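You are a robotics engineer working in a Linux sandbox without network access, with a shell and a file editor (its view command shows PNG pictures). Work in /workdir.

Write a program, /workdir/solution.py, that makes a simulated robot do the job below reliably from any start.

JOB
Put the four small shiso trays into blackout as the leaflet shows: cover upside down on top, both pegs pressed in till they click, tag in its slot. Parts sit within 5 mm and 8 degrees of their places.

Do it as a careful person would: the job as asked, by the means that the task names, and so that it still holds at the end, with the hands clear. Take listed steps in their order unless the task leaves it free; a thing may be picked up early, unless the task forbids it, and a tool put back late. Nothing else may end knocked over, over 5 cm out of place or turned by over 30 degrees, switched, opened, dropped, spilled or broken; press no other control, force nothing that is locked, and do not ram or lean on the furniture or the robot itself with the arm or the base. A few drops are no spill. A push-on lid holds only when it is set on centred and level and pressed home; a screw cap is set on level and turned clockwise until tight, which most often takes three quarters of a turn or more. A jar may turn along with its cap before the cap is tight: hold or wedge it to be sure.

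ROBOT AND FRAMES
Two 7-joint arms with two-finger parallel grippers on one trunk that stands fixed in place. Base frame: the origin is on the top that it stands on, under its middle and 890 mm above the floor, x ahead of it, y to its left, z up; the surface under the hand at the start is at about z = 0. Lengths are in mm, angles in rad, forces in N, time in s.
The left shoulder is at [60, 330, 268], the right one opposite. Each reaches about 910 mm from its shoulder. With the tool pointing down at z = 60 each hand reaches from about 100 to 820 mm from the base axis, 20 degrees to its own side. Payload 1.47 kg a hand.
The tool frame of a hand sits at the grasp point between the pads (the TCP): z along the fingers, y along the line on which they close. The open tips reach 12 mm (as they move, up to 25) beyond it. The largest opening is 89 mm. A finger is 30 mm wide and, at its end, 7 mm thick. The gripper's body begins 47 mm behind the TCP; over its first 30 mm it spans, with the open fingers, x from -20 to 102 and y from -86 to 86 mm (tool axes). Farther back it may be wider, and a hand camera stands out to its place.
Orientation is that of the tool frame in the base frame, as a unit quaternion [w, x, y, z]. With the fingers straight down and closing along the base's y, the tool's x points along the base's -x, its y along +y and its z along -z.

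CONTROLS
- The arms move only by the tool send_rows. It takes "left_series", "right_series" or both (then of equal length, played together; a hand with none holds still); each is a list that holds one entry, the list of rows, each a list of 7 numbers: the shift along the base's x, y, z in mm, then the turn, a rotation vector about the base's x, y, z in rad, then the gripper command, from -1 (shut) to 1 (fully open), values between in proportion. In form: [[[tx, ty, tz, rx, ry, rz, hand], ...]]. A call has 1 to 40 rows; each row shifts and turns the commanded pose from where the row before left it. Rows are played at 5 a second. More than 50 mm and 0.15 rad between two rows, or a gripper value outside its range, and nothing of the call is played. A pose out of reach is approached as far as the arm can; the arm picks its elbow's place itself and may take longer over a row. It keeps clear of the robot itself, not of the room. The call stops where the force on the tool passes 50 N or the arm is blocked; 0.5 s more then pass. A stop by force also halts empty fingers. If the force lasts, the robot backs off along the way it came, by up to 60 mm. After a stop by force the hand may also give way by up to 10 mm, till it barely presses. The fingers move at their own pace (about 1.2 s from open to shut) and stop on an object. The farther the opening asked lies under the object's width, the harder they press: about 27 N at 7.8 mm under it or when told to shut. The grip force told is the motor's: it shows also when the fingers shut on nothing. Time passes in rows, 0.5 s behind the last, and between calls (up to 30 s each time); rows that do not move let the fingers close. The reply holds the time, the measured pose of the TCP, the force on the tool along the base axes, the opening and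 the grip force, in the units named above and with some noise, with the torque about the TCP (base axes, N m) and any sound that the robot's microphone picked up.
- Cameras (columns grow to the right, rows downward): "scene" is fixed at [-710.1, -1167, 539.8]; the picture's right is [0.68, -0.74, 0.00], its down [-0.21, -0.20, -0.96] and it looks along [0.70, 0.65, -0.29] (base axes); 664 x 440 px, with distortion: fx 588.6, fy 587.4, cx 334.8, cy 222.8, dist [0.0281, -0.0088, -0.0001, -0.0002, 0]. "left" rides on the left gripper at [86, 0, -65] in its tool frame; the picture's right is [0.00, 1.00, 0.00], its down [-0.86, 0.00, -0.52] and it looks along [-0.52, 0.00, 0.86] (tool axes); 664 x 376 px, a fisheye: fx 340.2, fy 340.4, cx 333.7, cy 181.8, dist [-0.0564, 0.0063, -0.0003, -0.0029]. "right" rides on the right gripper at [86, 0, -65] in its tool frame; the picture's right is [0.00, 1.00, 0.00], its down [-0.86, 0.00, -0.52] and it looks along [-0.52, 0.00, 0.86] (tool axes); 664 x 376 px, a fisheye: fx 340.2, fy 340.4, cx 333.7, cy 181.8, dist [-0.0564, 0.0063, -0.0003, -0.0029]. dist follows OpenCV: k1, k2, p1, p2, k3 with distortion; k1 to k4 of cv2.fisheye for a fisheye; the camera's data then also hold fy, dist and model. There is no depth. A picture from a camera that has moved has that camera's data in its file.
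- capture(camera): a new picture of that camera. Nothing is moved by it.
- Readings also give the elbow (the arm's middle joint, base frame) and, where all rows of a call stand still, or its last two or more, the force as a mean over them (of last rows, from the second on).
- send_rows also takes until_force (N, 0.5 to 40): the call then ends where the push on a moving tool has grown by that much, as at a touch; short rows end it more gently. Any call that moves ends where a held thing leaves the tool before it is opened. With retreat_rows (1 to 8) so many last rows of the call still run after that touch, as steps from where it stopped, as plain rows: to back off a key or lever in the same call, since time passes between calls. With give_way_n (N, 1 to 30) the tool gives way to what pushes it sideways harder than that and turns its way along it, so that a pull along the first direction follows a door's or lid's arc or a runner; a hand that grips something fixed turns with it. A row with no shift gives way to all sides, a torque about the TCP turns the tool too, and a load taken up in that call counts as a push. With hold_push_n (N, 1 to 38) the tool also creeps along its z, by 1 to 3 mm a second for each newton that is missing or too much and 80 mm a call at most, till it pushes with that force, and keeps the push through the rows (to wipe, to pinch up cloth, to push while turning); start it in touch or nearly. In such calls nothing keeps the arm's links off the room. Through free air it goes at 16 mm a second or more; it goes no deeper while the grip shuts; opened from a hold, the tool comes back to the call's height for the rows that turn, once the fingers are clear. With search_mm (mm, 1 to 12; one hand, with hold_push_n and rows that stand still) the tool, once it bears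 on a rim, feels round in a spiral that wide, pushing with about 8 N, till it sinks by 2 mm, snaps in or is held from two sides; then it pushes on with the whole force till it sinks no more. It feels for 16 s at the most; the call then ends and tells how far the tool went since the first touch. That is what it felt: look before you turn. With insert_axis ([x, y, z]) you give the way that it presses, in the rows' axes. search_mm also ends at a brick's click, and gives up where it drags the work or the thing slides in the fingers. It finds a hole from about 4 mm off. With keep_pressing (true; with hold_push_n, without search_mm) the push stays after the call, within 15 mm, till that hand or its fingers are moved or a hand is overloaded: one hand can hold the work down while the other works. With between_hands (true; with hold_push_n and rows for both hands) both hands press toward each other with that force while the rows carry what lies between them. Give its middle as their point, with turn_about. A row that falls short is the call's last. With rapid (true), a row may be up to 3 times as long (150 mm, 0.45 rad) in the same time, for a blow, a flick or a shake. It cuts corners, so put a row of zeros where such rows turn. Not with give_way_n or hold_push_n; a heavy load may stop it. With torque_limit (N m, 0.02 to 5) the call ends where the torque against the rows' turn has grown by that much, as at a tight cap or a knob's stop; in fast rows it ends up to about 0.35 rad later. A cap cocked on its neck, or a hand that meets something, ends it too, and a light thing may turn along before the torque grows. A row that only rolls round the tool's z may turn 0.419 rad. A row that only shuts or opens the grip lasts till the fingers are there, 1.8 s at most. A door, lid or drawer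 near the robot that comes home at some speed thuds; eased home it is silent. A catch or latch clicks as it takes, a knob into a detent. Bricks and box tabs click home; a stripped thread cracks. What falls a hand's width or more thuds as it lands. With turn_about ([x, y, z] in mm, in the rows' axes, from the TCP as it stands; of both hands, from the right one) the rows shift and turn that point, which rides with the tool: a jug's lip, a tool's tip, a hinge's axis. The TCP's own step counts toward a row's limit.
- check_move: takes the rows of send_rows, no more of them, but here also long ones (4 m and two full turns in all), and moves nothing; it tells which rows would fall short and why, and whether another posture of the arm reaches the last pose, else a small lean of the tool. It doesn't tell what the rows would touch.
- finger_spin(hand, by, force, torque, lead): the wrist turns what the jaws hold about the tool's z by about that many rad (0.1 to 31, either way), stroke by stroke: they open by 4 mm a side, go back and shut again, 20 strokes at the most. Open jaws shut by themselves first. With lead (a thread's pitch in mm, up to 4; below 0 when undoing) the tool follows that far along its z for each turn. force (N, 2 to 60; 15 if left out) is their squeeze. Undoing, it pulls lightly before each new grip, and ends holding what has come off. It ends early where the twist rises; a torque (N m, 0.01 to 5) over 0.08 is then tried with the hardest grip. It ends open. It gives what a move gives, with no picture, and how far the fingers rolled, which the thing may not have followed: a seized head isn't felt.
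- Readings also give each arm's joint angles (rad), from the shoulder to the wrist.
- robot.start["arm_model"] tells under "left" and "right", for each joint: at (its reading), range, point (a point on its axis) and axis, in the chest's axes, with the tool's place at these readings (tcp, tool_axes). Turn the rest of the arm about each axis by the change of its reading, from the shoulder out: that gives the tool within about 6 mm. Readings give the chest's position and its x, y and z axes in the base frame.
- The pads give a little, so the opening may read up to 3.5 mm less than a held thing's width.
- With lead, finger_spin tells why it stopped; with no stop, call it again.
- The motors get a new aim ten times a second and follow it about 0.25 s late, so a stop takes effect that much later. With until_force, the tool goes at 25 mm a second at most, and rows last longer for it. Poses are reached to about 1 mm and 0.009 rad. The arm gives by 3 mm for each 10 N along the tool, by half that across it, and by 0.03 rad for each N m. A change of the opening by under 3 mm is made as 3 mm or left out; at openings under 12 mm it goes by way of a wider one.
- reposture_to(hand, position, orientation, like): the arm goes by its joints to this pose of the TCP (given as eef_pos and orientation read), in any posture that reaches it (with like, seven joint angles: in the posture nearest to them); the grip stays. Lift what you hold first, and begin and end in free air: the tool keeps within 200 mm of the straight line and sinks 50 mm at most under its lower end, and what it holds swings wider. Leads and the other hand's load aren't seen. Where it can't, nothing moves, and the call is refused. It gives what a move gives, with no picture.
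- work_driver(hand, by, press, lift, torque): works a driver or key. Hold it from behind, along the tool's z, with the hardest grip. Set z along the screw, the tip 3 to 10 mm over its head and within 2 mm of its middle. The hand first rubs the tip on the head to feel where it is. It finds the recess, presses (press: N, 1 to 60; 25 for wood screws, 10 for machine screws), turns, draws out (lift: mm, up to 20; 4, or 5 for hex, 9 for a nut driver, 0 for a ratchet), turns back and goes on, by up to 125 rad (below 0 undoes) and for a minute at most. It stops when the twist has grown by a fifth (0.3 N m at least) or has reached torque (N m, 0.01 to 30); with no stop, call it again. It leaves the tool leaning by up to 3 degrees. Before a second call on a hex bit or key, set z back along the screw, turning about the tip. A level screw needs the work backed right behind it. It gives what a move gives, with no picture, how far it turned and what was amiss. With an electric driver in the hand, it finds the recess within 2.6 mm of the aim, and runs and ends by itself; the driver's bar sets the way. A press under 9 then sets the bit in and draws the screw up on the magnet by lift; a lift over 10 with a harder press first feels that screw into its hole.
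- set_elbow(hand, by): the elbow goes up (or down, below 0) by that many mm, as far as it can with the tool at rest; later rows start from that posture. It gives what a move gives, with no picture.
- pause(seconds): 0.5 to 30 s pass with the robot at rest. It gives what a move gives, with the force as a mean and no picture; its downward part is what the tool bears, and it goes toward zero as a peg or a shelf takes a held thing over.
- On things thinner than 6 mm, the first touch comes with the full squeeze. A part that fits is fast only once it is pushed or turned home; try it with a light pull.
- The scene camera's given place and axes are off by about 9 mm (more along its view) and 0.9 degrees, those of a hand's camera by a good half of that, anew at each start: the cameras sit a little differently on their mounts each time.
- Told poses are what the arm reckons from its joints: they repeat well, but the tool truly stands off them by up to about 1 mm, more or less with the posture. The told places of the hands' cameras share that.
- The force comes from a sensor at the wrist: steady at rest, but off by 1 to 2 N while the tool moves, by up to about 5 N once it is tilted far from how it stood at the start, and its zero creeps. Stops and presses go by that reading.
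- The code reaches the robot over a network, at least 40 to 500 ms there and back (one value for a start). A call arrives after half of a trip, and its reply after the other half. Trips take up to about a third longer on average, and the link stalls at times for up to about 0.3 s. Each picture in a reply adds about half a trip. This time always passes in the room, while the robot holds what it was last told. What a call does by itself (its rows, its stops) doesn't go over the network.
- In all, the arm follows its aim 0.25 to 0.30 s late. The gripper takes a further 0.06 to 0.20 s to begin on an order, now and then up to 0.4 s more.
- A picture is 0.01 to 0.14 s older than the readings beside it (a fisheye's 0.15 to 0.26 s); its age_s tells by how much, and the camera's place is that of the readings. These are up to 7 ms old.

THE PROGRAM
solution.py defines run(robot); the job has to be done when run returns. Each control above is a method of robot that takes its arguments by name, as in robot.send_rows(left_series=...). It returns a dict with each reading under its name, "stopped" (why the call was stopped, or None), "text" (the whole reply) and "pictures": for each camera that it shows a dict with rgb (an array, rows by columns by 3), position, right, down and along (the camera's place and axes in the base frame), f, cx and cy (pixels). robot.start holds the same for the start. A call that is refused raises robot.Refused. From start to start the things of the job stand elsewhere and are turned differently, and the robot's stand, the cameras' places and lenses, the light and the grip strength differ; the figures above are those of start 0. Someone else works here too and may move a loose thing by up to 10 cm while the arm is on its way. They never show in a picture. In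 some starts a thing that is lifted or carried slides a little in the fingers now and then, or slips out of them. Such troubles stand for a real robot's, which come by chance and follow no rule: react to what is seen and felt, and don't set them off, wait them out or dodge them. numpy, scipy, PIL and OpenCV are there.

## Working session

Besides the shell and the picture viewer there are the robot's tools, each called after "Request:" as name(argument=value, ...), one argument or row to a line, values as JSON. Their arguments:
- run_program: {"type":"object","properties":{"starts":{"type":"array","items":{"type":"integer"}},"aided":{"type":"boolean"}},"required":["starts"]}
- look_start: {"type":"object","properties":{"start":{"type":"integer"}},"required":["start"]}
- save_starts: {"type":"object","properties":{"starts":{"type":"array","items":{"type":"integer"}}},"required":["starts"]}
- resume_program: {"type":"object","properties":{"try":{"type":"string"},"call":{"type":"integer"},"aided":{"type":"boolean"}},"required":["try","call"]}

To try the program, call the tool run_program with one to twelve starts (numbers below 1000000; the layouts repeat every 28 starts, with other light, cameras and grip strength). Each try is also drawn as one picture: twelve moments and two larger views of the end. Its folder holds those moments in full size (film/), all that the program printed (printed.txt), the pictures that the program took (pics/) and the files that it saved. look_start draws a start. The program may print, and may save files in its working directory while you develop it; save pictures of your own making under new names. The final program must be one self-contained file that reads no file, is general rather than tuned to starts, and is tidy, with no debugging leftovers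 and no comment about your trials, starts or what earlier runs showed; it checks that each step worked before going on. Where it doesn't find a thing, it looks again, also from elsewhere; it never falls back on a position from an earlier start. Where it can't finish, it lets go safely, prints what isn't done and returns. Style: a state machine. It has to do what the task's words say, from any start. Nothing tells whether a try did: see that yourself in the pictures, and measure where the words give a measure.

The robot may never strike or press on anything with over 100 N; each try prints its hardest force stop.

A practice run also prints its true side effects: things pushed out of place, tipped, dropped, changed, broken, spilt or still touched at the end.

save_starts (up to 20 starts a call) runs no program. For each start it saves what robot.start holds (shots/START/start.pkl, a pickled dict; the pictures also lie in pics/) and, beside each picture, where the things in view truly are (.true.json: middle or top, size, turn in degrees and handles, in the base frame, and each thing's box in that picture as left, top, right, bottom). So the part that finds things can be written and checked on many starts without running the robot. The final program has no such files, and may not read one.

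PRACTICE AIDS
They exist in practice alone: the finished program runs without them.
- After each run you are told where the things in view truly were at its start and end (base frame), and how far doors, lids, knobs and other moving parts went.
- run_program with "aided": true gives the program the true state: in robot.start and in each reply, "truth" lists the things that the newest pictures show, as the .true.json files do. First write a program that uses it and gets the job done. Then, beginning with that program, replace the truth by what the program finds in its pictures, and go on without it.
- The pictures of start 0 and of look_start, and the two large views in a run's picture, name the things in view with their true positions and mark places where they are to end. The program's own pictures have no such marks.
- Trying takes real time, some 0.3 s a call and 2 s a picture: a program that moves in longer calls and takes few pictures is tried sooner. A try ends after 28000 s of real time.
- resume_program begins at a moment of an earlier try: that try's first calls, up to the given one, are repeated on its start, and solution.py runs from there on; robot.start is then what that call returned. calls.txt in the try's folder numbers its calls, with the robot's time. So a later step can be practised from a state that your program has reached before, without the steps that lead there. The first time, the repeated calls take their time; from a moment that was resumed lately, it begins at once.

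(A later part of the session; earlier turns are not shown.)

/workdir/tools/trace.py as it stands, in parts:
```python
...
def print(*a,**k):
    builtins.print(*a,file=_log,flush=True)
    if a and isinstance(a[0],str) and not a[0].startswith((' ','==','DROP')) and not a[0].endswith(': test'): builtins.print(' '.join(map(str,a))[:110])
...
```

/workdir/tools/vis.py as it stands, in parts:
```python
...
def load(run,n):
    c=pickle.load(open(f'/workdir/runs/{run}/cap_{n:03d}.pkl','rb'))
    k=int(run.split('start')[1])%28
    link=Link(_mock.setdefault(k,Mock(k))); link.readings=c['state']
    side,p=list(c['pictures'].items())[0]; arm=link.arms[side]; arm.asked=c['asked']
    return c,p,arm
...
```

Request:
run_program(
  starts=[178,179,180,181,182,183,184,185,186,187,188,189],
)

```text
start 178: the program ran to its end; ended at 914 s after 569 calls; force stops 0; side effects: none; picture: runs/079_start178/film.png
truly, at the start (base frame, mm): square watering tray middle [331.0, -180.0, 28.0], turned -90.0 degrees; small shiso tray middle [285.0, 195.0, 40.0], turned -91.0 degrees; small shiso tray middle [423.0, 55.0, 40.0], turned 0.0 degrees; small shiso tray middle [262.0, 68.0, 40.0], turned 176.0 degrees; small shiso tray middle [427.0, 268.0, 39.0], turned -85.0 degrees; square cover tray middle [379.0, -572.0, 28.0], turned 179.0 degrees; crop tag middle [187.0, 200.0, 37.0], turned -90.0 degrees; rim peg middle [176.0, 2.0, 17.0], turned 95.0 degrees; rim peg middle [171.0, -142.0, 17.0], turned -128.0 degrees; blackout leaflet middle [595.0, -200.0, 133.0], turned -90.0 degrees; tray work board middle [325.0, -200.0, 17.0], turned -90.0 degrees; misting bottle trigger middle [269.0, 358.0, 184.0], turned to -0.0 degrees (shut 0.0, open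 20.0); misting bottle middle [239.0, 363.0, 114.0], turned 170.0 degrees
truly, at the end (base frame, mm): square watering tray middle [331.0, -180.0, 28.0], turned -90.0 degrees; square cover tray middle [340.0, -179.0, 68.0], turned 91.0 degrees; crop tag middle [209.0, -180.0, 51.0], turned 91.0 degrees; rim peg middle [341.0, -314.0, 54.0], turned -82.0 degrees; rim peg middle [339.0, -46.0, 54.0], turned 99.0 degrees
truly, parts that move: misting bottle trigger turns from 0 (shut) to 20 (open) degrees: -0 at the start, -0 to -0 on the way, -0 at the end
lay_cover: stopped in row 16 (right hand): the held thing left the tool; the commanded pose is now the measured one
lay_cover: stopped in row 13 (right hand): the held thing left the tool; the commanded pose is now the measured one
The blackout set is complete.

start 179: the program ran to its end; ended at 712 s after 412 calls; force stops 0; side effects: none; picture: runs/079_start179/film.png
truly, at the start (base frame, mm): square watering tray middle [331.0, -180.0, 28.0], turned -90.0 degrees; small shiso tray middle [285.0, 195.0, 40.0], turned -91.0 degrees; small shiso tray middle [423.0, 55.0, 40.0], turned 0.0 degrees; small shiso tray middle [285.0, 55.0, 40.0], turned 91.0 degrees; small shiso tray middle [422.0, 270.0, 38.0], turned 14.0 degrees; square cover tray middle [298.0, -580.0, 28.0], turned -70.0 degrees; crop tag middle [187.0, 200.0, 37.0], turned -90.0 degrees; rim peg middle [187.0, 115.0, 29.0], turned -90.0 degrees; rim peg middle [187.0, 55.0, 29.0], turned -90.0 degrees; misting bottle trigger middle [269.0, 358.0, 184.0], turned to -0.0 degrees (shut 0.0, open 20.0); blackout leaflet middle [604.0, -219.0, 133.0], turned -90.0 degrees; tray work board middle [325.0, -200.0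, 17.0], turned -90.0 degrees; misting bottle middle [239.0, 363.0, 114.0], turned 170.0 degrees
truly, at the end (base frame, mm): square watering tray middle [331.0, -181.0, 28.0], turned -90.0 degrees; small shiso tray middle [394.0, -126.0, 46.0], turned -90.0 degrees; small shiso tray middle [285.0, -125.0, 46.0], turned 0.0 degrees; small shiso tray middle [394.0, -235.0, 46.0], turned 90.0 degrees; small shiso tray middle [285.0, -236.0, 46.0], turned 0.0 degrees; square cover tray middle [339.0, -181.0, 68.0], turned 90.0 degrees; crop tag middle [208.0, -180.0, 51.0], turned 90.0 degrees; rim peg middle [340.0, -47.0, 55.0], turned -89.0 degrees; rim peg middle [338.0, -315.0, 55.0], turned 177.0 degrees
truly, parts that move: misting bottle trigger turns from 0 (shut) to 20 (open) degrees: -0 at the start, -0 to -0 on the way, -0 at the end
The blackout set is complete.

start 180: the program ran to its end; ended at 710 s after 426 calls; force stops 0; side effects: none; picture: runs/079_start180/film.png
truly, at the start (base frame, mm): square watering tray middle [246.0, -119.0, 28.0], turned -175.0 degrees; small shiso tray middle [281.0, 271.0, 40.0], turned -92.0 degrees; small shiso tray middle [416.0, 128.0, 40.0], turned -1.0 degrees; small shiso tray middle [278.0, 131.0, 40.0], turned 90.0 degrees; small shiso tray middle [476.0, 282.0, 40.0], turned 121.0 degrees; square cover tray middle [290.0, -515.0, 28.0], turned 70.0 degrees; crop tag middle [184.0, 278.0, 37.0], turned -91.0 degrees; rim peg middle [182.0, 193.0, 29.0], turned -91.0 degrees; rim peg middle [189.0, 83.0, 17.0], turned 155.0 degrees; misting bottle trigger middle [269.0, 458.0, 184.0], turned to -0.0 degrees (shut 0.0, open 20.0); blackout leaflet middle [602.0, -87.0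, 133.0], turned -91.0 degrees; tray work board middle [312.0, -125.0, 17.0], turned -91.0 degrees; misting bottle middle [239.0, 463.0, 114.0], turned 170.0 degrees
truly, at the end (base frame, mm): square watering tray middle [246.0, -119.0, 28.0], turned -175.0 degrees; square cover tray middle [247.0, -128.0, 68.0], turned 5.0 degrees; crop tag middle [235.0, 3.0, 51.0], turned -175.0 degrees; rim peg middle [113.0, -141.0, 54.0], turned -173.0 degrees; rim peg middle [380.0, -115.0, 54.0], turned 34.0 degrees; misting bottle trigger middle [269.0, 458.0, 184.0], turned to -0.0 degrees (shut 0.0, open 20.0); misting bottle middle [239.0, 463.0, 114.0], turned 170.0 degrees
truly, parts that move: misting bottle trigger turns from 0 (shut) to 20 (open) degrees: -0 at the start, -0 to -0 on the way, -0 at the end
shift_part: the fingers missed peg 1, 0 mm apart
The blackout set is complete.

start 181: the program ran to its end; ended at 765 s after 462 calls; force stops 0; side effects: none; picture: runs/079_start181/film.png
truly, at the start (base frame, mm): square watering tray middle [292.0, -189.0, 28.0], turned 9.0 degrees; small shiso tray middle [285.0, 195.0, 40.0], turned -91.0 degrees; small shiso tray middle [423.0, 55.0, 40.0], turned 0.0 degrees; small shiso tray middle [285.0, 55.0, 40.0], turned 91.0 degrees; small shiso tray middle [475.0, 245.0, 40.0], turned -166.0 degrees; square cover tray middle [342.0, -604.0, 28.0], turned 15.0 degrees; crop tag middle [187.0, 200.0, 37.0], turned -90.0 degrees; rim peg middle [187.0, 115.0, 29.0], turned -90.0 degrees; rim peg middle [186.0, -4.0, 17.0], turned -171.0 degrees; misting bottle trigger middle [269.0, 358.0, 184.0], turned to -0.0 degrees (shut 0.0, open 20.0); tray work board middle [325.0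, -200.0, 17.0], turned -90.0 degrees; blackout leaflet middle [595.0, -200.0, 133.0], turned -90.0 degrees; misting bottle middle [239.0, 363.0, 114.0], turned 170.0 degrees
truly, at the end (base frame, mm): square watering tray middle [293.0, -188.0, 28.0], turned 9.0 degrees; square cover tray middle [292.0, -178.0, 68.0], turned -171.0 degrees; crop tag middle [311.0, -309.0, 51.0], turned -172.0 degrees; rim peg middle [159.0, -199.0, 54.0], turned -7.0 degrees; rim peg middle [424.0, -159.0, 54.0], turned 78.0 degrees
truly, parts that move: misting bottle trigger turns from 0 (shut) to 20 (open) degrees: -0 at the start, -0 to -0 on the way, -0 at the end
The blackout set is complete.

start 182: the program ran to its end; ended at 891 s after 483 calls; force stops 0; side effects: none; picture: runs/079_start182/film.png
truly, at the start (base frame, mm): square watering tray middle [331.0, -130.0, 28.0], turned -90.0 degrees; small shiso tray middle [285.0, 245.0, 40.0], turned -91.0 degrees; small shiso tray middle [423.0, 105.0, 40.0], turned 0.0 degrees; small shiso tray middle [285.0, 105.0, 40.0], turned 91.0 degrees; small shiso tray middle [459.0, 340.0, 37.0], turned -133.0 degrees; square cover tray middle [345.0, -541.0, 28.0], turned 157.0 degrees; crop tag middle [187.0, 250.0, 37.0], turned -90.0 degrees; rim peg middle [187.0, 165.0, 29.0], turned -90.0 degrees; rim peg middle [204.0, 77.0, 17.0], turned 98.0 degrees; misting bottle trigger middle [269.0, 408.0, 184.0], turned to -0.0 degrees (shut 0.0, open 20.0); blackout leaflet middle [595.0, -150.0, 133.0], turned -90.0 degrees; misting bottle middle [239.0, 413.0, 114.0], turned 170.0 degrees; tray work board middle [325.0, -150.0, 17.0], turned -90.0 degrees
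truly, at the end (base frame, mm): square watering tray middle [332.0, -129.0, 28.0], turned -89.0 degrees; square cover tray middle [341.0, -129.0, 68.0], turned 91.0 degrees; crop tag middle [209.0, -130.0, 51.0], turned 90.0 degrees; rim peg middle [342.0, -263.0, 54.0], turned -82.0 degrees; rim peg middle [339.0, 5.0, 54.0], turned 61.0 degrees; misting bottle middle [239.0, 413.0, 114.0], turned 170.0 degrees
truly, parts that move: misting bottle trigger turns from 0 (shut) to 20 (open) degrees: -0 at the start, -0 to -0 on the way, -0 at the end
The blackout set is complete.

start 183: the program ran to its end; ended at 763 s after 437 calls; force stops 0; side effects: none; picture: runs/079_start183/film.png
truly, at the start (base frame, mm): square watering tray middle [326.0, -174.0, 28.0], turned -90.0 degrees; small shiso tray middle [283.0, 201.0, 40.0], turned -91.0 degrees; small shiso tray middle [420.0, 60.0, 40.0], turned 0.0 degrees; small shiso tray middle [282.0, 61.0, 40.0], turned 91.0 degrees; small shiso tray middle [414.0, 223.0, 40.0], turned 96.0 degrees; square cover tray middle [293.0, -509.0, 28.0], turned -161.0 degrees; crop tag middle [185.0, 207.0, 37.0], turned -90.0 degrees; rim peg middle [185.0, 122.0, 29.0], turned -90.0 degrees; rim peg middle [173.0, -81.0, 17.0], turned -147.0 degrees; blackout leaflet middle [595.0, -200.0, 133.0], turned -90.0 degrees; misting bottle trigger middle [269.0, 358.0, 184.0], turned to -0.0 degrees (shut 0.0, open 20.0); tray work board middle [320.0, -194.0, 17.0], turned -90.0 degrees; misting bottle middle [239.0, 363.0, 114.0], turned 170.0 degrees
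truly, at the end (base frame, mm): square watering tray middle [327.0, -174.0, 28.0], turned -90.0 degrees; square cover tray middle [335.0, -174.0, 68.0], turned 90.0 degrees; crop tag middle [204.0, -175.0, 51.0], turned 90.0 degrees; rim peg middle [335.0, -308.0, 54.0], turned -87.0 degrees; rim peg middle [335.0, -40.0, 54.0], turned 82.0 degrees
truly, parts that move: misting bottle trigger turns from 0 (shut) to 20 (open) degrees: -0 at the start, -0 to -0 on the way, -0 at the end
The blackout set is complete.

start 184: the program ran to its end; ended at 755 s after 435 calls; force stops 0; side effects: none; picture: runs/079_start184/film.png
truly, at the start (base frame, mm): square watering tray middle [307.0, -137.0, 28.0], turned 100.0 degrees; small shiso tray middle [282.0, 239.0, 40.0], turned -92.0 degrees; small shiso tray middle [419.0, 98.0, 40.0], turned -1.0 degrees; small shiso tray middle [281.0, 99.0, 40.0], turned 90.0 degrees; small shiso tray middle [419.0, 221.0, 40.0], turned -89.0 degrees; square cover tray middle [287.0, -501.0, 28.0], turned -110.0 degrees; crop tag middle [184.0, 245.0, 37.0], turned -91.0 degrees; rim peg middle [183.0, 160.0, 29.0], turned -91.0 degrees; rim peg middle [183.0, 100.0, 29.0], turned -91.0 degrees; misting bottle trigger middle [269.0, 408.0, 184.0], turned to -0.0 degrees (shut 0.0, open 20.0); blackout leaflet middle [599.0, -135.0, 133.0], turned -90.0 degrees; misting bottle middle [239.0, 413.0, 114.0], turned 170.0 degrees; tray work board middle [318.0, -156.0, 17.0], turned -91.0 degrees
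truly, at the end (base frame, mm): square watering tray middle [308.0, -137.0, 28.0], turned 100.0 degrees; square cover tray middle [299.0, -138.0, 68.0], turned 100.0 degrees; crop tag middle [427.0, -115.0, 51.0], turned -80.0 degrees; rim peg middle [275.0, -6.0, 54.0], turned -80.0 degrees; rim peg middle [323.0, -270.0, 54.0], turned -109.0 degrees; misting bottle trigger middle [269.0, 408.0, 184.0], turned to -0.0 degrees (shut 0.0, open 20.0); misting bottle middle [239.0, 413.0, 114.0], turned 170.0 degrees
truly, parts that move: misting bottle trigger turns from 0 (shut) to 20 (open) degrees: -0 at the start, -0 to -0 on the way, -0 at the end
seat_pot: the fingers missed purple, 0 mm apart
The blackout set is complete.

start 185: the program ran to its end; ended at 1122 s after 683 calls; force stops 0; side effects: none; picture: runs/079_start185/film.png
truly, at the start (base frame, mm): square watering tray middle [286.0, 259.0, 28.0], turned 1.0 degrees; small shiso tray middle [282.0, 624.0, 40.0], turned -92.0 degrees; small shiso tray middle [416.0, 480.0, 40.0], turned -1.0 degrees; small shiso tray middle [279.0, 484.0, 40.0], turned 90.0 degrees; small shiso tray middle [440.0, 720.0, 36.0], turned 10.0 degrees; square cover tray middle [244.0, -68.0, 28.0], turned -6.0 degrees; crop tag middle [184.0, 631.0, 37.0], turned -91.0 degrees; rim peg middle [172.0, 584.0, 17.0], turned -125.0 degrees; rim peg middle [118.0, 475.0, 9.0], turned -114.0 degrees; misting bottle trigger middle [269.0, 758.0, 184.0], turned to -0.0 degrees (shut 0.0, open 20.0); misting bottle middle [239.0, 763.0, 114.0], turned 170.0 degrees; blackout leaflet middle [597.0, 260.0, 133.0], turned -89.0 degrees; tray work board middle [312.0, 228.0, 17.0], turned -91.0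 degrees
truly, at the end (base frame, mm): square watering tray middle [285.0, 259.0, 28.0], turned 1.0 degrees; square cover tray middle [285.0, 267.0, 68.0], turned -179.0 degrees; crop tag middle [286.0, 136.0, 51.0], turned -179.0 degrees; rim peg middle [151.0, 266.0, 54.0], turned -112.0 degrees; rim peg middle [419.0, 269.0, 55.0], turned -110.0 degrees; misting bottle trigger middle [269.0, 758.0, 184.0], turned to -0.0 degrees (shut 0.0, open 20.0); misting bottle middle [239.0, 763.0, 114.0], turned 170.0 degrees
truly, parts that move: misting bottle trigger turns from 0 (shut) to 20 (open) degrees: -0 at the start, -0 to -0 on the way, -0 at the end
seat_pot: stopped in row 7 (left hand): the held thing left the tool; the commanded pose is now the measured one
seat_pot: the fingers missed blue, 0 mm apart
lay_cover: stopped in row 5 (right hand): the held thing left the tool; the commanded pose is now the measured one
lay_cover: stopped in row 5 (right hand): the held thing left the tool; the commanded pose is now the measured one
The blackout set is complete.

start 186: the program ran to its end; ended at 785 s after 479 calls; force stops 0; side effects: none; picture: runs/079_start186/film.png
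truly, at the start (base frame, mm): square watering tray middle [259.0, -121.0, 28.0], turned -176.0 degrees; small shiso tray middle [285.0, 295.0, 40.0], turned -91.0 degrees; small shiso tray middle [423.0, 155.0, 40.0], turned 0.0 degrees; small shiso tray middle [285.0, 155.0, 40.0], turned 91.0 degrees; small shiso tray middle [539.0, 300.0, 32.0], turned 158.0 degrees; square cover tray middle [313.0, -467.0, 28.0], turned -169.0 degrees; crop tag middle [187.0, 300.0, 37.0], turned -90.0 degrees; rim peg middle [187.0, 215.0, 29.0], turned -90.0 degrees; rim peg middle [176.0, 83.0, 17.0], turned 164.0 degrees; blackout leaflet middle [595.0, -100.0, 133.0], turned -90.0 degrees; misting bottle trigger middle [269.0, 458.0, 184.0], turned to -0.0 degrees (shut 0.0, open 20.0); misting bottle middle [239.0, 463.0, 114.0], turned 170.0 degrees; tray work board middle [325.0, -100.0, 17.0], turned -90.0 degrees
truly, at the end (base frame, mm): square watering tray middle [264.0, -120.0, 28.0], turned -176.0 degrees; square cover tray middle [265.0, -128.0, 68.0], turned 4.0 degrees; crop tag middle [256.0, 2.0, 51.0], turned 3.0 degrees; rim peg middle [131.0, -137.0, 54.0], turned 177.0 degrees; rim peg middle [398.0, -119.0, 54.0], turned -46.0 degrees; misting bottle trigger middle [269.0, 458.0, 184.0], turned to -0.0 degrees (shut 0.0, open 20.0); misting bottle middle [239.0, 463.0, 114.0], turned 170.0 degrees
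truly, parts that move: misting bottle trigger turns from 0 (shut) to 20 (open) degrees: -0 at the start, -0 to -0 on the way, -0 at the end
seat_pot: the fingers missed pink, 0 mm apart
The blackout set is complete.

start 187: the program ran to its end; ended at 682 s after 404 calls; force stops 0; side effects: none; picture: runs/079_start187/film.png
truly, at the start (base frame, mm): square watering tray middle [326.0, 222.0, 28.0], turned -90.0 degrees; small shiso tray middle [282.0, 598.0, 40.0], turned -91.0 degrees; small shiso tray middle [419.0, 457.0, 40.0], turned 0.0 degrees; small shiso tray middle [281.0, 458.0, 40.0], turned 91.0 degrees; small shiso tray middle [466.0, 617.0, 40.0], turned -105.0 degrees; square cover tray middle [232.0, -120.0, 28.0], turned 2.0 degrees; crop tag middle [184.0, 603.0, 37.0], turned -90.0 degrees; rim peg middle [190.0, 392.0, 17.0], turned 175.0 degrees; rim peg middle [183.0, 458.0, 29.0], turned -90.0 degrees; misting bottle trigger middle [269.0, 758.0, 184.0], turned to -0.0 degrees (shut 0.0, open 20.0); misting bottle middle [239.0, 763.0, 114.0], turned 170.0 degrees; blackout leaflet middle [600.0, 274.0, 133.0], turned -90.0 degrees; tray work board middle [319.0, 202.0, 17.0], turned -90.0 degrees
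truly, at the end (base frame, mm): square watering tray middle [327.0, 222.0, 28.0], turned -91.0 degrees; square cover tray middle [335.0, 222.0, 68.0], turned -91.0 degrees; crop tag middle [205.0, 224.0, 51.0], turned -91.0 degrees; rim peg middle [334.0, 88.0, 54.0], turned -115.0 degrees; rim peg middle [337.0, 356.0, 54.0], turned -62.0 degrees; misting bottle middle [239.0, 763.0, 114.0], turned 170.0 degrees
truly, parts that move: misting bottle trigger turns from 0 (shut) to 20 (open) degrees: -0 at the start, -0 to -0 on the way, -0 at the end
The blackout set is complete.

start 188: the program ran to its end; ended at 980 s after 683 calls; force stops 0; side effects: none; picture: runs/079_start188/film.png
truly, at the start (base frame, mm): square watering tray middle [331.0, -80.0, 28.0], turned -90.0 degrees; small shiso tray middle [296.0, 345.0, 40.0], turned -99.0 degrees; small shiso tray middle [457.0, 189.0, 40.0], turned 76.0 degrees; small shiso tray middle [285.0, 155.0, 40.0], turned 91.0 degrees; small shiso tray middle [547.0, 331.0, 32.0], turned 91.0 degrees; square cover tray middle [321.0, -459.0, 28.0], turned -91.0 degrees; crop tag middle [187.0, 300.0, 37.0], turned -90.0 degrees; rim peg middle [187.0, 215.0, 29.0], turned -90.0 degrees; rim peg middle [174.0, 63.0, 17.0], turned -59.0 degrees; misting bottle trigger middle [269.0, 458.0, 184.0], turned to -0.0 degrees (shut 0.0, open 20.0); blackout leaflet middle [595.0, -100.0, 133.0], turned -90.0 degrees; misting bottle middle [239.0, 463.0, 114.0], turned 170.0 degrees; tray work board middle [325.0, -100.0, 17.0], turned -90.0 degrees
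truly, at the end (base frame, mm): square watering tray middle [331.0, -80.0, 28.0], turned -90.0 degrees; small shiso tray middle [394.0, -25.0, 46.0], turned -90.0 degrees; small shiso tray middle [286.0, -26.0, 46.0], turned 90.0 degrees; small shiso tray middle [395.0, -135.0, 46.0], turned 90.0 degrees; small shiso tray middle [285.0, -135.0, 46.0], turned 90.0 degrees; square cover tray middle [321.0, -459.0, 28.0], turned -91.0 degrees; crop tag middle [187.0, 300.0, 37.0], turned -90.0 degrees; rim peg middle [187.0, 215.0, 29.0], turned -90.0 degrees; rim peg middle [172.0, 61.0, 17.0], turned -130.0 degrees; misting bottle trigger middle [269.0, 458.0, 184.0], turned to -0.0 degrees (shut 0.0, open 20.0); tray work board middle [325.0, -100.0, 17.0], turned -90.0 degrees; misting bottle middle [239.0, 463.0, 114.0], turned 170.0 degrees; blackout leaflet middle [595.0, -100.0, 133.0], turned -90.0 degrees
truly, parts that move: misting bottle trigger turns from 0 (shut) to 20 (open) degrees: -0 at the start, -0 to -0 on the way, -0 at the end
Not done: cover, peg 1, peg 2, tag

start 189: the program ran to its end; ended at 910 s after 512 calls; force stops 0; side effects: none; picture: runs/079_start189/film.png
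truly, at the start (base frame, mm): square watering tray middle [320.0, -176.0, 28.0], turned -91.0 degrees; small shiso tray middle [282.0, 200.0, 40.0], turned -92.0 degrees; small shiso tray middle [417.0, 57.0, 40.0], turned -1.0 degrees; small shiso tray middle [279.0, 60.0, 40.0], turned 90.0 degrees; small shiso tray middle [475.0, 228.0, 40.0], turned -161.0 degrees; square cover tray middle [318.0, -573.0, 28.0], turned 89.0 degrees; crop tag middle [184.0, 207.0, 37.0], turned -91.0 degrees; rim peg middle [209.0, 101.0, 17.0], turned 164.0 degrees; rim peg middle [125.0, 62.0, 9.0], turned -147.0 degrees; misting bottle trigger middle [269.0, 358.0, 184.0], turned to -0.0 degrees (shut 0.0, open 20.0); misting bottle middle [239.0, 363.0, 114.0], turned 170.0 degrees; blackout leaflet middle [604.0, -180.0, 133.0], turned -90.0 degrees; tray work board middle [313.0, -196.0, 17.0], turned -91.0 degrees
truly, at the end (base frame, mm): square watering tray middle [320.0, -172.0, 28.0], turned -91.0 degrees; square cover tray middle [328.0, -172.0, 68.0], turned -92.0 degrees; crop tag middle [197.0, -169.0, 51.0], turned 89.0 degrees; rim peg middle [325.0, -306.0, 55.0], turned -102.0 degrees; rim peg middle [332.0, -38.0, 54.0], turned -154.0 degrees
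truly, parts that move: misting bottle trigger turns from 0 (shut) to 20 (open) degrees: -0 at the start, -0 to -0 on the way, -0 at the end
The blackout set is complete.
```

```bash
cd /workdir; ls runs/079_start188/pics | grep png | tr '\n' ' '; awk '{print $1,$2,$4}' runs/079_start188/calls.txt | grep capture | tr '\n' ';'; cat src/e_eyes.py | sed -n 1,400p | grep -n "def " 
```

```text
000_left.png 000_right.png 000_scene.png 015_left.png 021_left.png 028_left.png 038_left.png 044_left.png 057_right.png 064_right.png 073_right.png 079_right.png 093_left.png 101_left.png 107_left.png 117_right.png 123_right.png 131_right.png 144_left.png 155_left.png 163_left.png 171_left.png 182_left.png 190_left.png 197_left.png 208_left.png 216_left.png 229_right.png 240_right.png 248_right.png 255_right.png 270_left.png 284_right.png 290_right.png 297_right.png 306_left.png 318_left.png 323_left.png 333_left.png 341_left.png 346_left.png 357_right.png 362_right.png 368_right.png 375_right.png 383_right.png 389_right.png 399_left.png 408_right.png 414_right.png 420_right.png 429_left.png 436_left.png 442_left.png 447_left.png 453_left.png 460_left.png 471_right.png 477_right.png 481_right.png 488_right.png 496_right.png 503_right.png 513_left.png 524_right.png 535_left.png 545_right.png 553_right.png 562_left.png 568_left.png 573_left.png 580_left.png 587_left.png 596_right.png 601_right.png 607_right.png 613_right.png 619_right.png 624_right.png 631_right.png 640_left.png 646_left.png 657_right.png 664_right.png 673_left.png 678_left.png 683_left.png 689_left.png 697_left.png 709_right.png 713_right.png 721_right.png 729_right.png 735_right.png 13 16.6 capture;18 22.0 capture;24 27.8 capture;32 38.5 capture;37 43.5 capture;47 59.0 capture;53 65.4 capture;60 75.5 capture;65 80.5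 capture;76 122.8 capture;83 132.0 capture;88 136.7 capture;97 149.8 capture;102 155.6 capture;109 165.0 capture;120 201.4 capture;130 217.5 capture;137 227.9 capture;144 238.4 capture;154 255.5 capture;161 265.6 capture;168 275.0 capture;178 290.8 capture;185 300.9 capture;197 322.0 capture;207 337.7 capture;214 347.8 capture;221 356.0 capture;235 375.1 capture;248 394.3 capture;254 403.4 capture;260 411.2 capture;269 424.0 capture;280 439.5 capture;285 443.9 capture;294 456.6 capture;302 467.0 capture;307 472.2 capture;317 485.1 capture;322 490.3 capture;328 495.7 capture;335 503.3 capture;342 513.5 capture;348 522.6 capture;357 537.3 capture;366 552.9 capture;372 562.0 capture;377 568.9 capture;386 583.4 capture;393 592.8 capture;398 597.2 capture;403 602.2 capture;409 609.1 capture;416 617.7 capture;426 632.0 capture;432 638.2 capture;436 642.1 capture;443 650.9 capture;451 658.8 capture;457 667.6 capture;467 685.2 capture;477 701.6 capture;488 718.9 capture;498 734.0 capture;505 744.4 capture;514 758.1 capture;520 764.2 capture;525 768.8 capture;531 776.6 capture;538 783.4 capture;547 796.6 capture;552 802.4 capture;558 808.5 capture;564 815.2 capture;569 821.4 capture;574 829.4 capture;581 838.4 capture;590 851.2 capture;596 861.0 capture;606 877.6 capture;613 888.2 capture;622 902.5 capture;627 907.8 capture;631 911.4 capture;637 918.0 capture;645 928.8 capture;657 942.7 capture;661 946.2 capture;669 958.3 capture;676 968.7 capture;682 975.9 capture;14:    def __init__(self, picture, arm, mounts):
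22:    def pose(self):
25:    def project(self, points):
33:    def behind(self, point, z):
38:    def sample(self, image, points):
42:    def blot(self, mask, spheres):
50:    def mask_robot(self, arm):
65:    def unexplained(self, scene, name):
77:    def sharpness(self, points):
81:    def depths(self, scene, names, points):
91:    def shows(self, scene, name, point):
96:    def outline(self, scene, name):
113:    def edges(self, scene, name, reach):
134:def nudged(pose, twist):
138:def twist_to(pose, goal):
142:def stiffness(shifts, turns, axes=np.eye(3)):
152:def adjust(scene, views, beliefs, reaches, calibrate=False):
181:def support(scene, views, name):
187:def plan_outline(name, pose, spacing):
199:def slopes(views, images, grid):
210:def peaks(scene, views, name, stance, centre, half, count):
235:def dark_room(views, obstacles, low, counts):
246:def dark_slabs(scene, views, centre, half, count):
253:    def darkness(points):
274:def find_print(view, pose, half, step):
292:def ink_spots(view, mask, centre, half, count):
322:def merit(sighting):
326:def worth(sighting):
333:    def __init__(self, link, scene):
337:    def picture(self, arm):
341:    def fit(self, name, views, pose, firmness, reaches):
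346:    def flat(self, name, pose):
352:    def sight(self, name, views, pose, reaches=WIDE):
366:    def sight_tag(self, views, pose):
374:        def moved(twist):
378:        def cost(twist):
385:    def on_ray(self, view, pose):
392:    def search_tag(self, views, centre, half):
```

View /workdir/runs/079_start188/film.png

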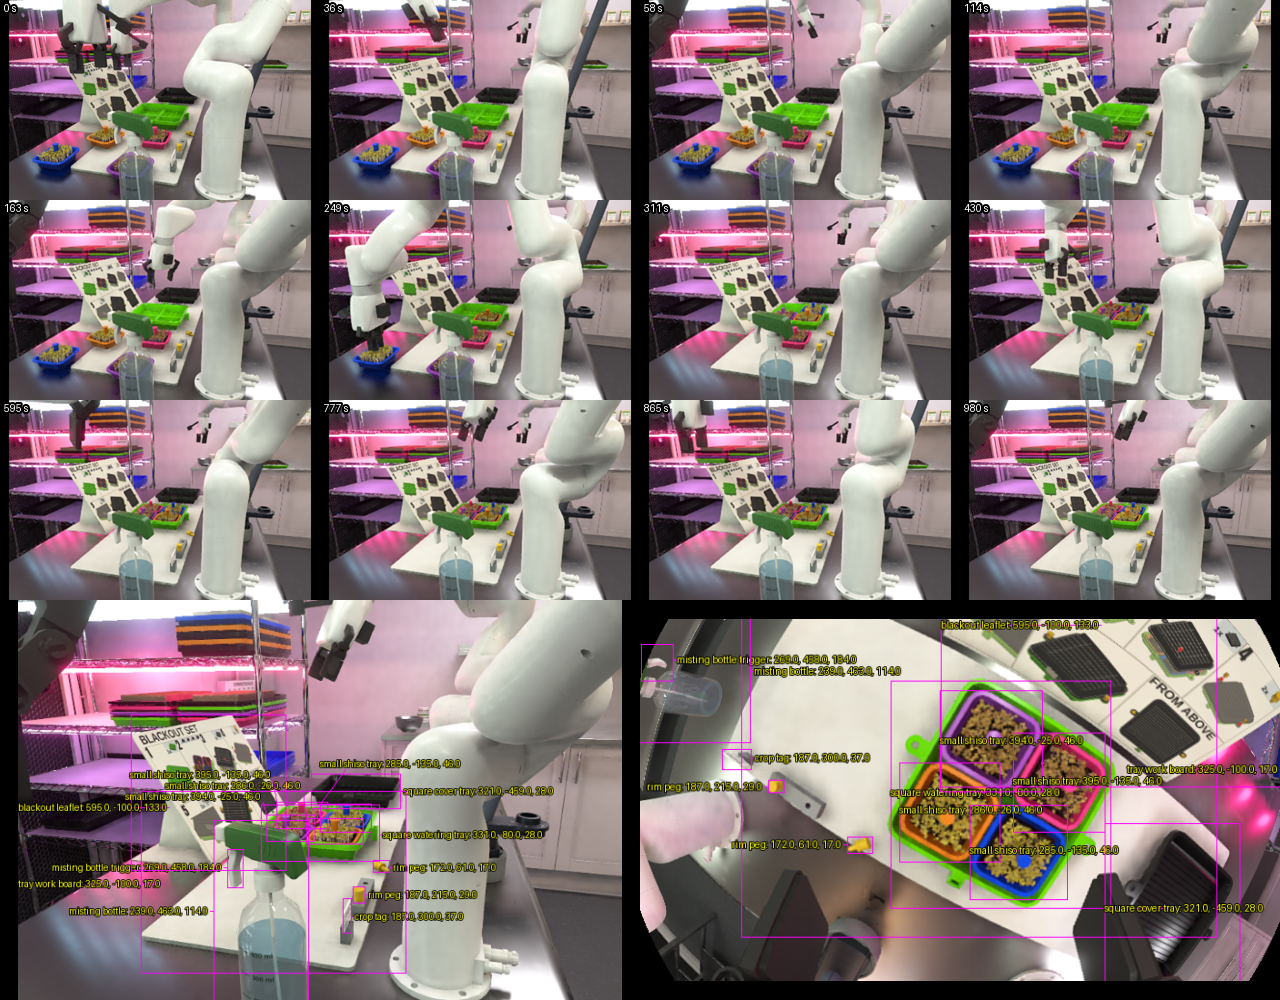

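```bash
cd /workdir; python3 - <<'E'
import json,glob,numpy as np
for f in sorted(glob.glob('runs/079_start188/pics/*.json'))[3:]:
    d=json.load(open(f)); p=np.array(d['position']); a=np.array(d['along']); t=p+a*(30-p[2])/a[2]
    print(f.split('/')[-1],p.round(),t.round(),round(float(np.linalg.norm(t-p))))
E
sed -n '/^class Eyes/,$p' src/e_eyes.py
```

```text
015_left.json [268. 700. 469.] [313. 685.  30.] 442
021_left.json [329. 580. 470.] [373. 596.  30.] 442
028_left.json [350. 421. 470.] [333. 377.  30.] 443
038_left.json [328. 181. 469.] [375. 196.  30.] 442
044_left.json [349.   1. 470.] [365.  43.  30.] 442
057_right.json [ 329. -582.  469.] [ 374. -567.   30.] 442
064_right.json [ 351. -422.  469.] [ 350. -372.   30.] 441
073_right.json [ 329. -182.  468.] [ 378. -182.   30.] 441
079_right.json [349.  -1. 469.] [365. -46.  30.] 441
093_left.json [389. -80. 282.] [306. -79.  30.] 266
101_left.json [290. -93. 282.] [371. -71.  30.] 266
107_left.json [ 315. -123.  282.] [356. -51.  30.] 266
117_right.json [352. -33. 281.] [ 332. -113.   30.] 264
123_right.json [315. -38. 281.] [ 356. -110.   30.] 265
131_right.json [ 375. -117.  281.] [315. -59.  30.] 265
144_left.json [519. 129. 211.] [440. 205.  30.] 211
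155_left.json [360. -68. 237.] [251.  -5.  30.] 242
163_left.json [359. -68. 217.] [262. -12.  30.] 218
171_left.json [633. 333. 203.] [529. 331.  30.] 202
182_left.json [ 370. -134.  238.] [ 246. -135.   30.] 243
190_left.json [ 370. -133.  217.] [ 258. -135.   30.] 218
197_left.json [381. 330. 211.] [273. 349.  30.] 212
208_left.json [481. -25. 238.] [355. -25.  30.] 242
216_left.json [479. -25. 218.] [368. -25.  30.] 218
229_right.json [197. 152. 209.] [305. 154.  30.] 209
240_right.json [ 307. -137.  236.] [ 433. -137.   30.] 241
248_right.json [ 309. -136.  216.] [ 419. -136.   30.] 216
255_right.json [396. -27. 322.] [416. -48.  30.] 294
270_left.json [545. 126. 235.] [366. -55.  30.] 327
284_right.json [213.  83. 234.] [430. -47.  30.] 325
290_right.json [ 539. -182.  234.] [367.   3.  30.] 325
297_right.json [369. 183. 235.] [400. -67.  30.] 325
306_left.json [ 234. -164.  234.] [425.   3.  30.] 326
318_left.json [270. 700. 470.] [269. 746.  30.] 442
323_left.json [329. 581. 471.] [345. 625.  30.] 443
333_left.json [349. 421. 469.] [384. 390.  30.] 442
341_left.json [329. 180. 470.] [329. 227.  30.] 443
346_left.json [349.   0. 470.] [314.  32.  30.] 443
357_right.json [ 270. -702.  470.] [ 270. -656.   30.] 442
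362_right.json [ 328. -583.  468.] [ 329. -535.   30.] 440
368_right.json [ 350. -422.  469.] [ 313. -392.   30.] 442
375_right.json [ 330. -183.  469.] [ 330. -135.   30.] 441
383_right.json [350.  -2. 469.] [393. -17.  30.] 441
389_right.json [393. -26. 322.] [416. -48.  30.] 293
399_left.json [531. 139. 234.] [369. -57.  30.] 326
408_right.json [188. -77. 233.] [433. -18.  30.] 324
414_right.json [ 553. -168.  233.] [365.   2.  30.] 325
420_right.json [351. 181. 233.] [403. -65.  30.] 323
429_left.json [ 308. -218.  233.] [412.  13.  30.] 325
436_left.json [271. 700. 470.] [223. 718.  30.] 443
442_left.json [329. 580. 470.] [293. 611.  30.] 442
447_left.json [349. 420. 470.] [380. 457.  30.] 443
453_left.json [329. 181. 469.] [306. 220.  30.] 442
460_left.json [350.   2. 470.] [309. -23.  30.] 442
471_right.json [ 270. -702.  468.] [ 225. -684.   30.] 441
477_right.json [ 331. -583.  468.] [ 285. -565.   30.] 441
481_right.json [ 350. -422.  469.] [ 320. -457.   30.] 441
488_right.json [ 329. -183.  469.] [ 295. -152.   30.] 442
496_right.json [350.  -2. 469.] [365.  42.  30.] 441
503_right.json [394. -28. 321.] [394.   5.  30.] 293
513_left.json [516. 150. 236.] [372. -59.  30.] 326
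524_right.json [194. -95. 234.] [431. -13.  30.] 323
535_left.json [538. -70. 282.] [360. -16.  30.] 313
545_right.json [218.  91. 234.] [429. -48.  30.] 325
553_right.json [ 534. -186.  235.] [368.   4.  30.] 325
562_left.json [270. 701. 470.] [223. 693.  30.] 442
568_left.json [330. 581. 470.] [284. 573.  30.] 442
573_left.json [350. 421. 470.] [312. 448.  30.] 442
580_left.json [330. 181. 469.] [299. 144.  30.] 442
587_left.json [350.   1. 470.] [360. -47.  30.] 442
596_right.json [ 270. -702.  469.] [ 225. -709.   30.] 441
601_right.json [ 330. -581.  468.] [ 288. -603.   30.] 441
607_right.json [ 350. -422.  468.] [ 372. -460.   30.] 441
613_right.json [ 382. -119.  461.] [ 301. -216.   30.] 449
619_right.json [350.  -2. 469.] [313.  28.  30.] 441
624_right.json [394. -27. 323.] [373.  -4.  30.] 294
631_right.json [358. 182. 232.] [401. -66.  30.] 323
640_left.json [ 241. -172.  234.] [425.   4.  30.] 326
646_left.json [536. 132. 236.] [366. -56.  30.] 327
657_right.json [186.   4. 233.] [436. -30.  30.] 324
664_right.json [ 548. -173.  234.] [364.   3.  30.] 326
673_left.json [270. 701. 470.] [261. 654.  30.] 443
678_left.json [329. 582. 470.] [322. 535.  30.] 442
683_left.json [420. 462. 463.] [312. 400.  30.] 451
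689_left.json [330. 181. 470.] [321. 135.  30.] 442
697_left.json [348.   1. 470.] [392.  24.  30.] 443
709_right.json [ 271. -702.  469.] [ 259. -746.   30.] 441
713_right.json [ 329. -582.  469.] [ 339. -627.   30.] 441
721_right.json [ 350. -422.  469.] [ 388. -397.   30.] 441
729_right.json [ 331. -182.  468.] [ 338. -226.   30.] 441
735_right.json [350.  -2. 469.] [311. -25.  30.] 441
class Eyes:
    """Finds the things in the pictures of the hands' cameras and keeps the scene up to date."""

    def __init__(self, link, scene):
        self.link, self.scene = link, scene
        self.mounts = dict.fromkeys(SIDES, level([0, 0, 0], 0))

    def picture(self, arm):
        self.link.rest()
        return View(self.link.robot.capture(camera=arm.side)["pictures"][arm.side], arm, self.mounts)

    def fit(self, name, views, pose, firmness, reaches):
        trial = Scene(self.scene, **{name: pose})
        adjust(trial, views, {name: (pose, firmness)}, reaches)
        return Sighting(trial[name], *support(trial, views, name))

    def flat(self, name, pose):
        """The stiffness of a thing that lies flat."""
        if kind(name) in SMALL:
            return stiffness((1, 1, 4), (1, 1, 1)) if stands(pose) and pose[0][2] > 45 else stiffness((8, 8, 0.05), (0.15, 0.15, 24))
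        return stiffness((8, 8, 0.02), (0.02, 0.02, 4))

    def sight(self, name, views, pose, reaches=WIDE):
        """Fits a thing near a pose: as lying flat or, if that fits much better, as tilted."""
        if name == "tag":
            return self.sight_tag(views, pose)
        rest = self.scene.resting(name, pose)
        flat = self.fit(name, views, rest, self.flat(name, rest), reaches)
        if merit(flat) > 0.8 or kind(name) not in ("pot", "cover", "peg"):
            return flat
        lean = 15 if kind(name) == "peg" else 5
        tilted = self.fit(name, views, pose if apart(pose, rest) > 3 else flat.pose, stiffness((8, 8, 5), (lean,) * 3), reaches)
        if name in PEGS and leans(tilted.pose):
            tilted = tilted._replace(pose=spun(tilted.pose, bearing(tilted.pose[1][2])))
        return tilted if merit(tilted) > 1.1 * merit(flat) + 0.02 else flat

    def sight_tag(self, views, pose):
        """Fits the tag's print near a pose, in the views that show its face."""
        views = [view for view in views if view.shows(self.scene, "tag", plate(pose)) and find_print(view, pose, 0, 1)[1] > 150]
        if not views:
            return Sighting(pose, 0, 0)
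        view = max(views, key=lambda view: find_print(view, pose, 12, 1)[0])
        rest = self.on_ray(view, find_print(view, pose, 12, 1)[2])

        def moved(twist):
            axes = turn(twist[3:] / 25) @ rest[1]
            return tag_at(plate(rest) + twist[:3], axes)

        def cost(twist):
            matches = [find_print(view, moved(twist), 0, 0.5)[0] for view in views]
            return 0.01 * np.log1p(twist[2:5] @ twist[2:5]) - np.sum(np.maximum(matches, 0) ** 2)

        best = moved(minimize(cost, np.zeros(6), method="Nelder-Mead", options={"initial_simplex": np.eye(7, 6) * 1.5, "xatol": 0.1}).x)
        return Sighting(best, 100 * max(find_print(view, best, 0, 0.5)[0] for view in views), 92)

    def on_ray(self, view, pose):
        """The resting pose in which the tag shows at the same place in a view."""
        for _ in range(2):
            rest = self.scene.resting("tag", pose)
            pose = tag_at(view.behind(plate(pose), plate(rest)[2]), rest[1])
        return pose

    def search_tag(self, views, centre, half):
        """Sightings of the tag in its holder, in or on its slot and in each stance wherever there is ink."""
        matches = []
        for view in views:
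            spots = ink_spots(view, view.unexplained(self.scene, "tag"), centre, half, 5)
            for spot, z, stance, yaw in itertools.product(spots, (25, 110), STANCES["tag"], np.arange(0, 360, 12) * DEG):
                axes = turn(Z * yaw) @ stance
                if axes[:, 0] @ unit(view.pose[0] - spot) > 0.2:
                    matches.append(find_print(view, self.on_ray(view, tag_at(view.behind(spot, z), axes)), 10, 1))
        poses = [pose for _, _, pose in sorted(matches, key=lambda match: -match[0])[:4]]
        return [self.sight_tag(views, pose) for pose in (self.scene.holder(), self.scene.slot(), self.scene.prop(), *poses)]

    def search_tilted(self, scene, views, centre, half):
        """Sightings of the cover wherever it leans, with either side up and its ears either way."""
        loose, over = stiffness((20, 20, 20), (12, 12, 12)), (Z * -TRAY_DEPTH, TURNED_OVER[1])
        firsts = [self.fit("cover", views, pose, loose, (24, 16, 10, 6, 4)) for pose in dark_slabs(scene, views, vec(*centre), vec(*half), 8)]
        return [self.fit("cover", views, spun(pose, quarter), loose, (16, *WIDE)) for first in sorted(firsts, key=worth)[-2:]
                for pose in (first.pose, compose(first.pose, over)) for quarter in (0, 90 * DEG)]

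    def search(self, name, views, centre=TABLE[0], half=TABLE[1]):
        """The best sighting of a thing within a region, given by its middle and half sides."""
        others = Scene({other: pose for other, pose in self.scene.items() if other != name})
        found = [Sighting(None, 0, 0)]
        if not views:
            return found[0]
        if name == "tag":
            return max(found + self.search_tag(views, centre, half), key=merit)
        if name in self.scene:
            found.append(self.sight(name, views, self.scene[name]))
        for stance in STANCES[kind(name)]:
            for pose in peaks(others, views, name, stance, centre, half, 4 if kind(name) in ("peg", "board", "bottle") else 2):
                rest = others.resting(name, pose)
                first = self.fit(name, views, rest, self.flat(name, rest), WIDE[:3])
                turns = np.arange(0, 2 * np.pi - 0.1, SEARCH[kind(name)][1]) if kind(name) != "pot" and merit(first) > 0.25 else [0]
                found += [self.sight(name, views, (first.pose[0], turn(Z * angle) @ first.pose[1]), WIDE[1:]) for angle in turns]
            twins = [pose[0] for other, pose in others.items() if kind(other) == kind(name) == "peg"]
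            found = [seen for seen in found if not seen.pose or all(np.linalg.norm(seen.pose[0] - twin) > 14 for twin in twins)]
            if merit(max(found, key=worth)) > GOOD + 0.05:
                break
        if name == "cover" and len(views) > 2 and merit(max(found, key=worth)) < GOOD:
            found += [self.sight(name, views, max(self.search_tilted(others, views, centre, half), key=worth).pose, NARROW)]
        return max(found, key=worth)

    def accept(self, name, sighting):
        """Enters a sighting in the scene if it is believable, and tells whether it is."""
        if merit(sighting) < FAIR[kind(name)]:
            return False
        self.scene[name] = sighting.pose
        return True

    def follow(self, name, view):
        """Measures a thing anew if it is in view; tells whether it has kept track.

        It takes clear signs to give up the place at which the thing was last seen."""
        pose, seen = self.scene[name], self.glance(name, view)
        if seen.count < 15:
            return True
        rivals = (lambda: self.sight(name, [view], pose), lambda: self.search(name, [view], pose[0][:2], (130, 130)))
        for rival in rivals if name in PARTS else ():
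            if merit(seen) < GOOD:
                other = rival()
                if worth(other) > 1.3 * worth(seen) + 5 and merit(other) > FAIR[kind(name)]:
                    leap = np.linalg.norm(other.pose[0] - pose[0]) > 25
                    seen = seen if leap and other.hits < LEAP_HITS.get(name, 0) else other
        quarters = np.round(bearing(pose[1][:, 0] @ seen.pose[1]) / (90 * DEG))
        if quarters and name in ("tray", "cover"):
            seen = self.sight(name, [view], spun(seen.pose, quarters * 90 * DEG), NARROW)
        return self.accept(name, seen) or merit(seen) > FAIR[kind(name)] / 2

    def glance(self, name, view):
        """The best sighting of a thing very near its last place; from above, the tag shows its edge against a block that it stands in."""
        pose = self.scene[name]
        if name != "tag":
            return self.fit(name, [view], pose, self.flat(name, pose) + STEADY, NARROW)
        if place := self.scene.socket(pose):
            edge = self.fit(name, [view], place, stiffness((1, 0.3, 0.3), (0.3, 1, 1), place[1]), NARROW)
            return Sighting(place, min(edge.hits, 15) * 5, 92 if edge.count > 12 else 0)
        return self.sight_tag([view], pose)

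    def follow_held(self, name, view, axes):
        """Measures how a part lies between fingers with these axes."""
        if name != "tag":
            fits = [self.fit(name, [view], shifted(self.scene[name], axes @ slide), stiffness((2, 0.7, 2), (1.5, 6, 1.5), axes), WIDE) for slide in SLIDES]
            seen = max(fits, key=lambda seen: merit(seen) + 0.1 * (seen is fits[0]))
            if merit(seen) > FAIR[kind(name)] / 2:
                self.scene[name] = seen.pose

    def review(self, arm, names, held):
        """Takes a picture, measures the held part and the named things and checks the other parts; returns those that it misses."""
        view = self.picture(arm)
        if held:
            self.follow_held(held, view, arm.pose[1])
        missed = {name for name in names if not self.follow(name, view)}
        others = {name: self.glance(name, view) for name in self.scene if name in PARTS and name not in (*names, held, "tag")}
        return missed | {name for name, seen in others.items() if seen.count > 60 and merit(seen) < 0.15}

    def discover(self, names, views):
        """Seeks things all over the top; returns those that it does not find."""
        for name in names:
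            if not self.accept(name, self.search(name, views)):
                self.scene.pop(name, None)
        return [name for name in names if name not in self.scene]

    def calibrate(self, views):
        """Fits the cameras' mounts together with the large things that are known."""
        beliefs = {}
        for name in ("board", "tray", "cover", *SEATS):
            if name in self.scene:
                pose, rest = self.scene[name], self.scene.resting(name, self.scene[name])
                beliefs[name] = (rest, self.flat(name, rest)) if apart(pose, rest) < 2.5 else (pose, stiffness((8, 8, 3), (3, 3, 8)))
        adjust(self.scene, views, beliefs, WIDE, calibrate=True)

    def survey(self, views):
        """Finds the large things, first roughly, which tells how the cameras sit; returns those that it does not find."""
        for name in ("tray", *SEATS, "board"):
            if pose := self.search(name, views).pose:
                self.scene[name] = pose
        self.calibrate(views)
        return self.discover(("tray", "cover", "board", *SEATS, "leaflet", "bottle"), views)
```

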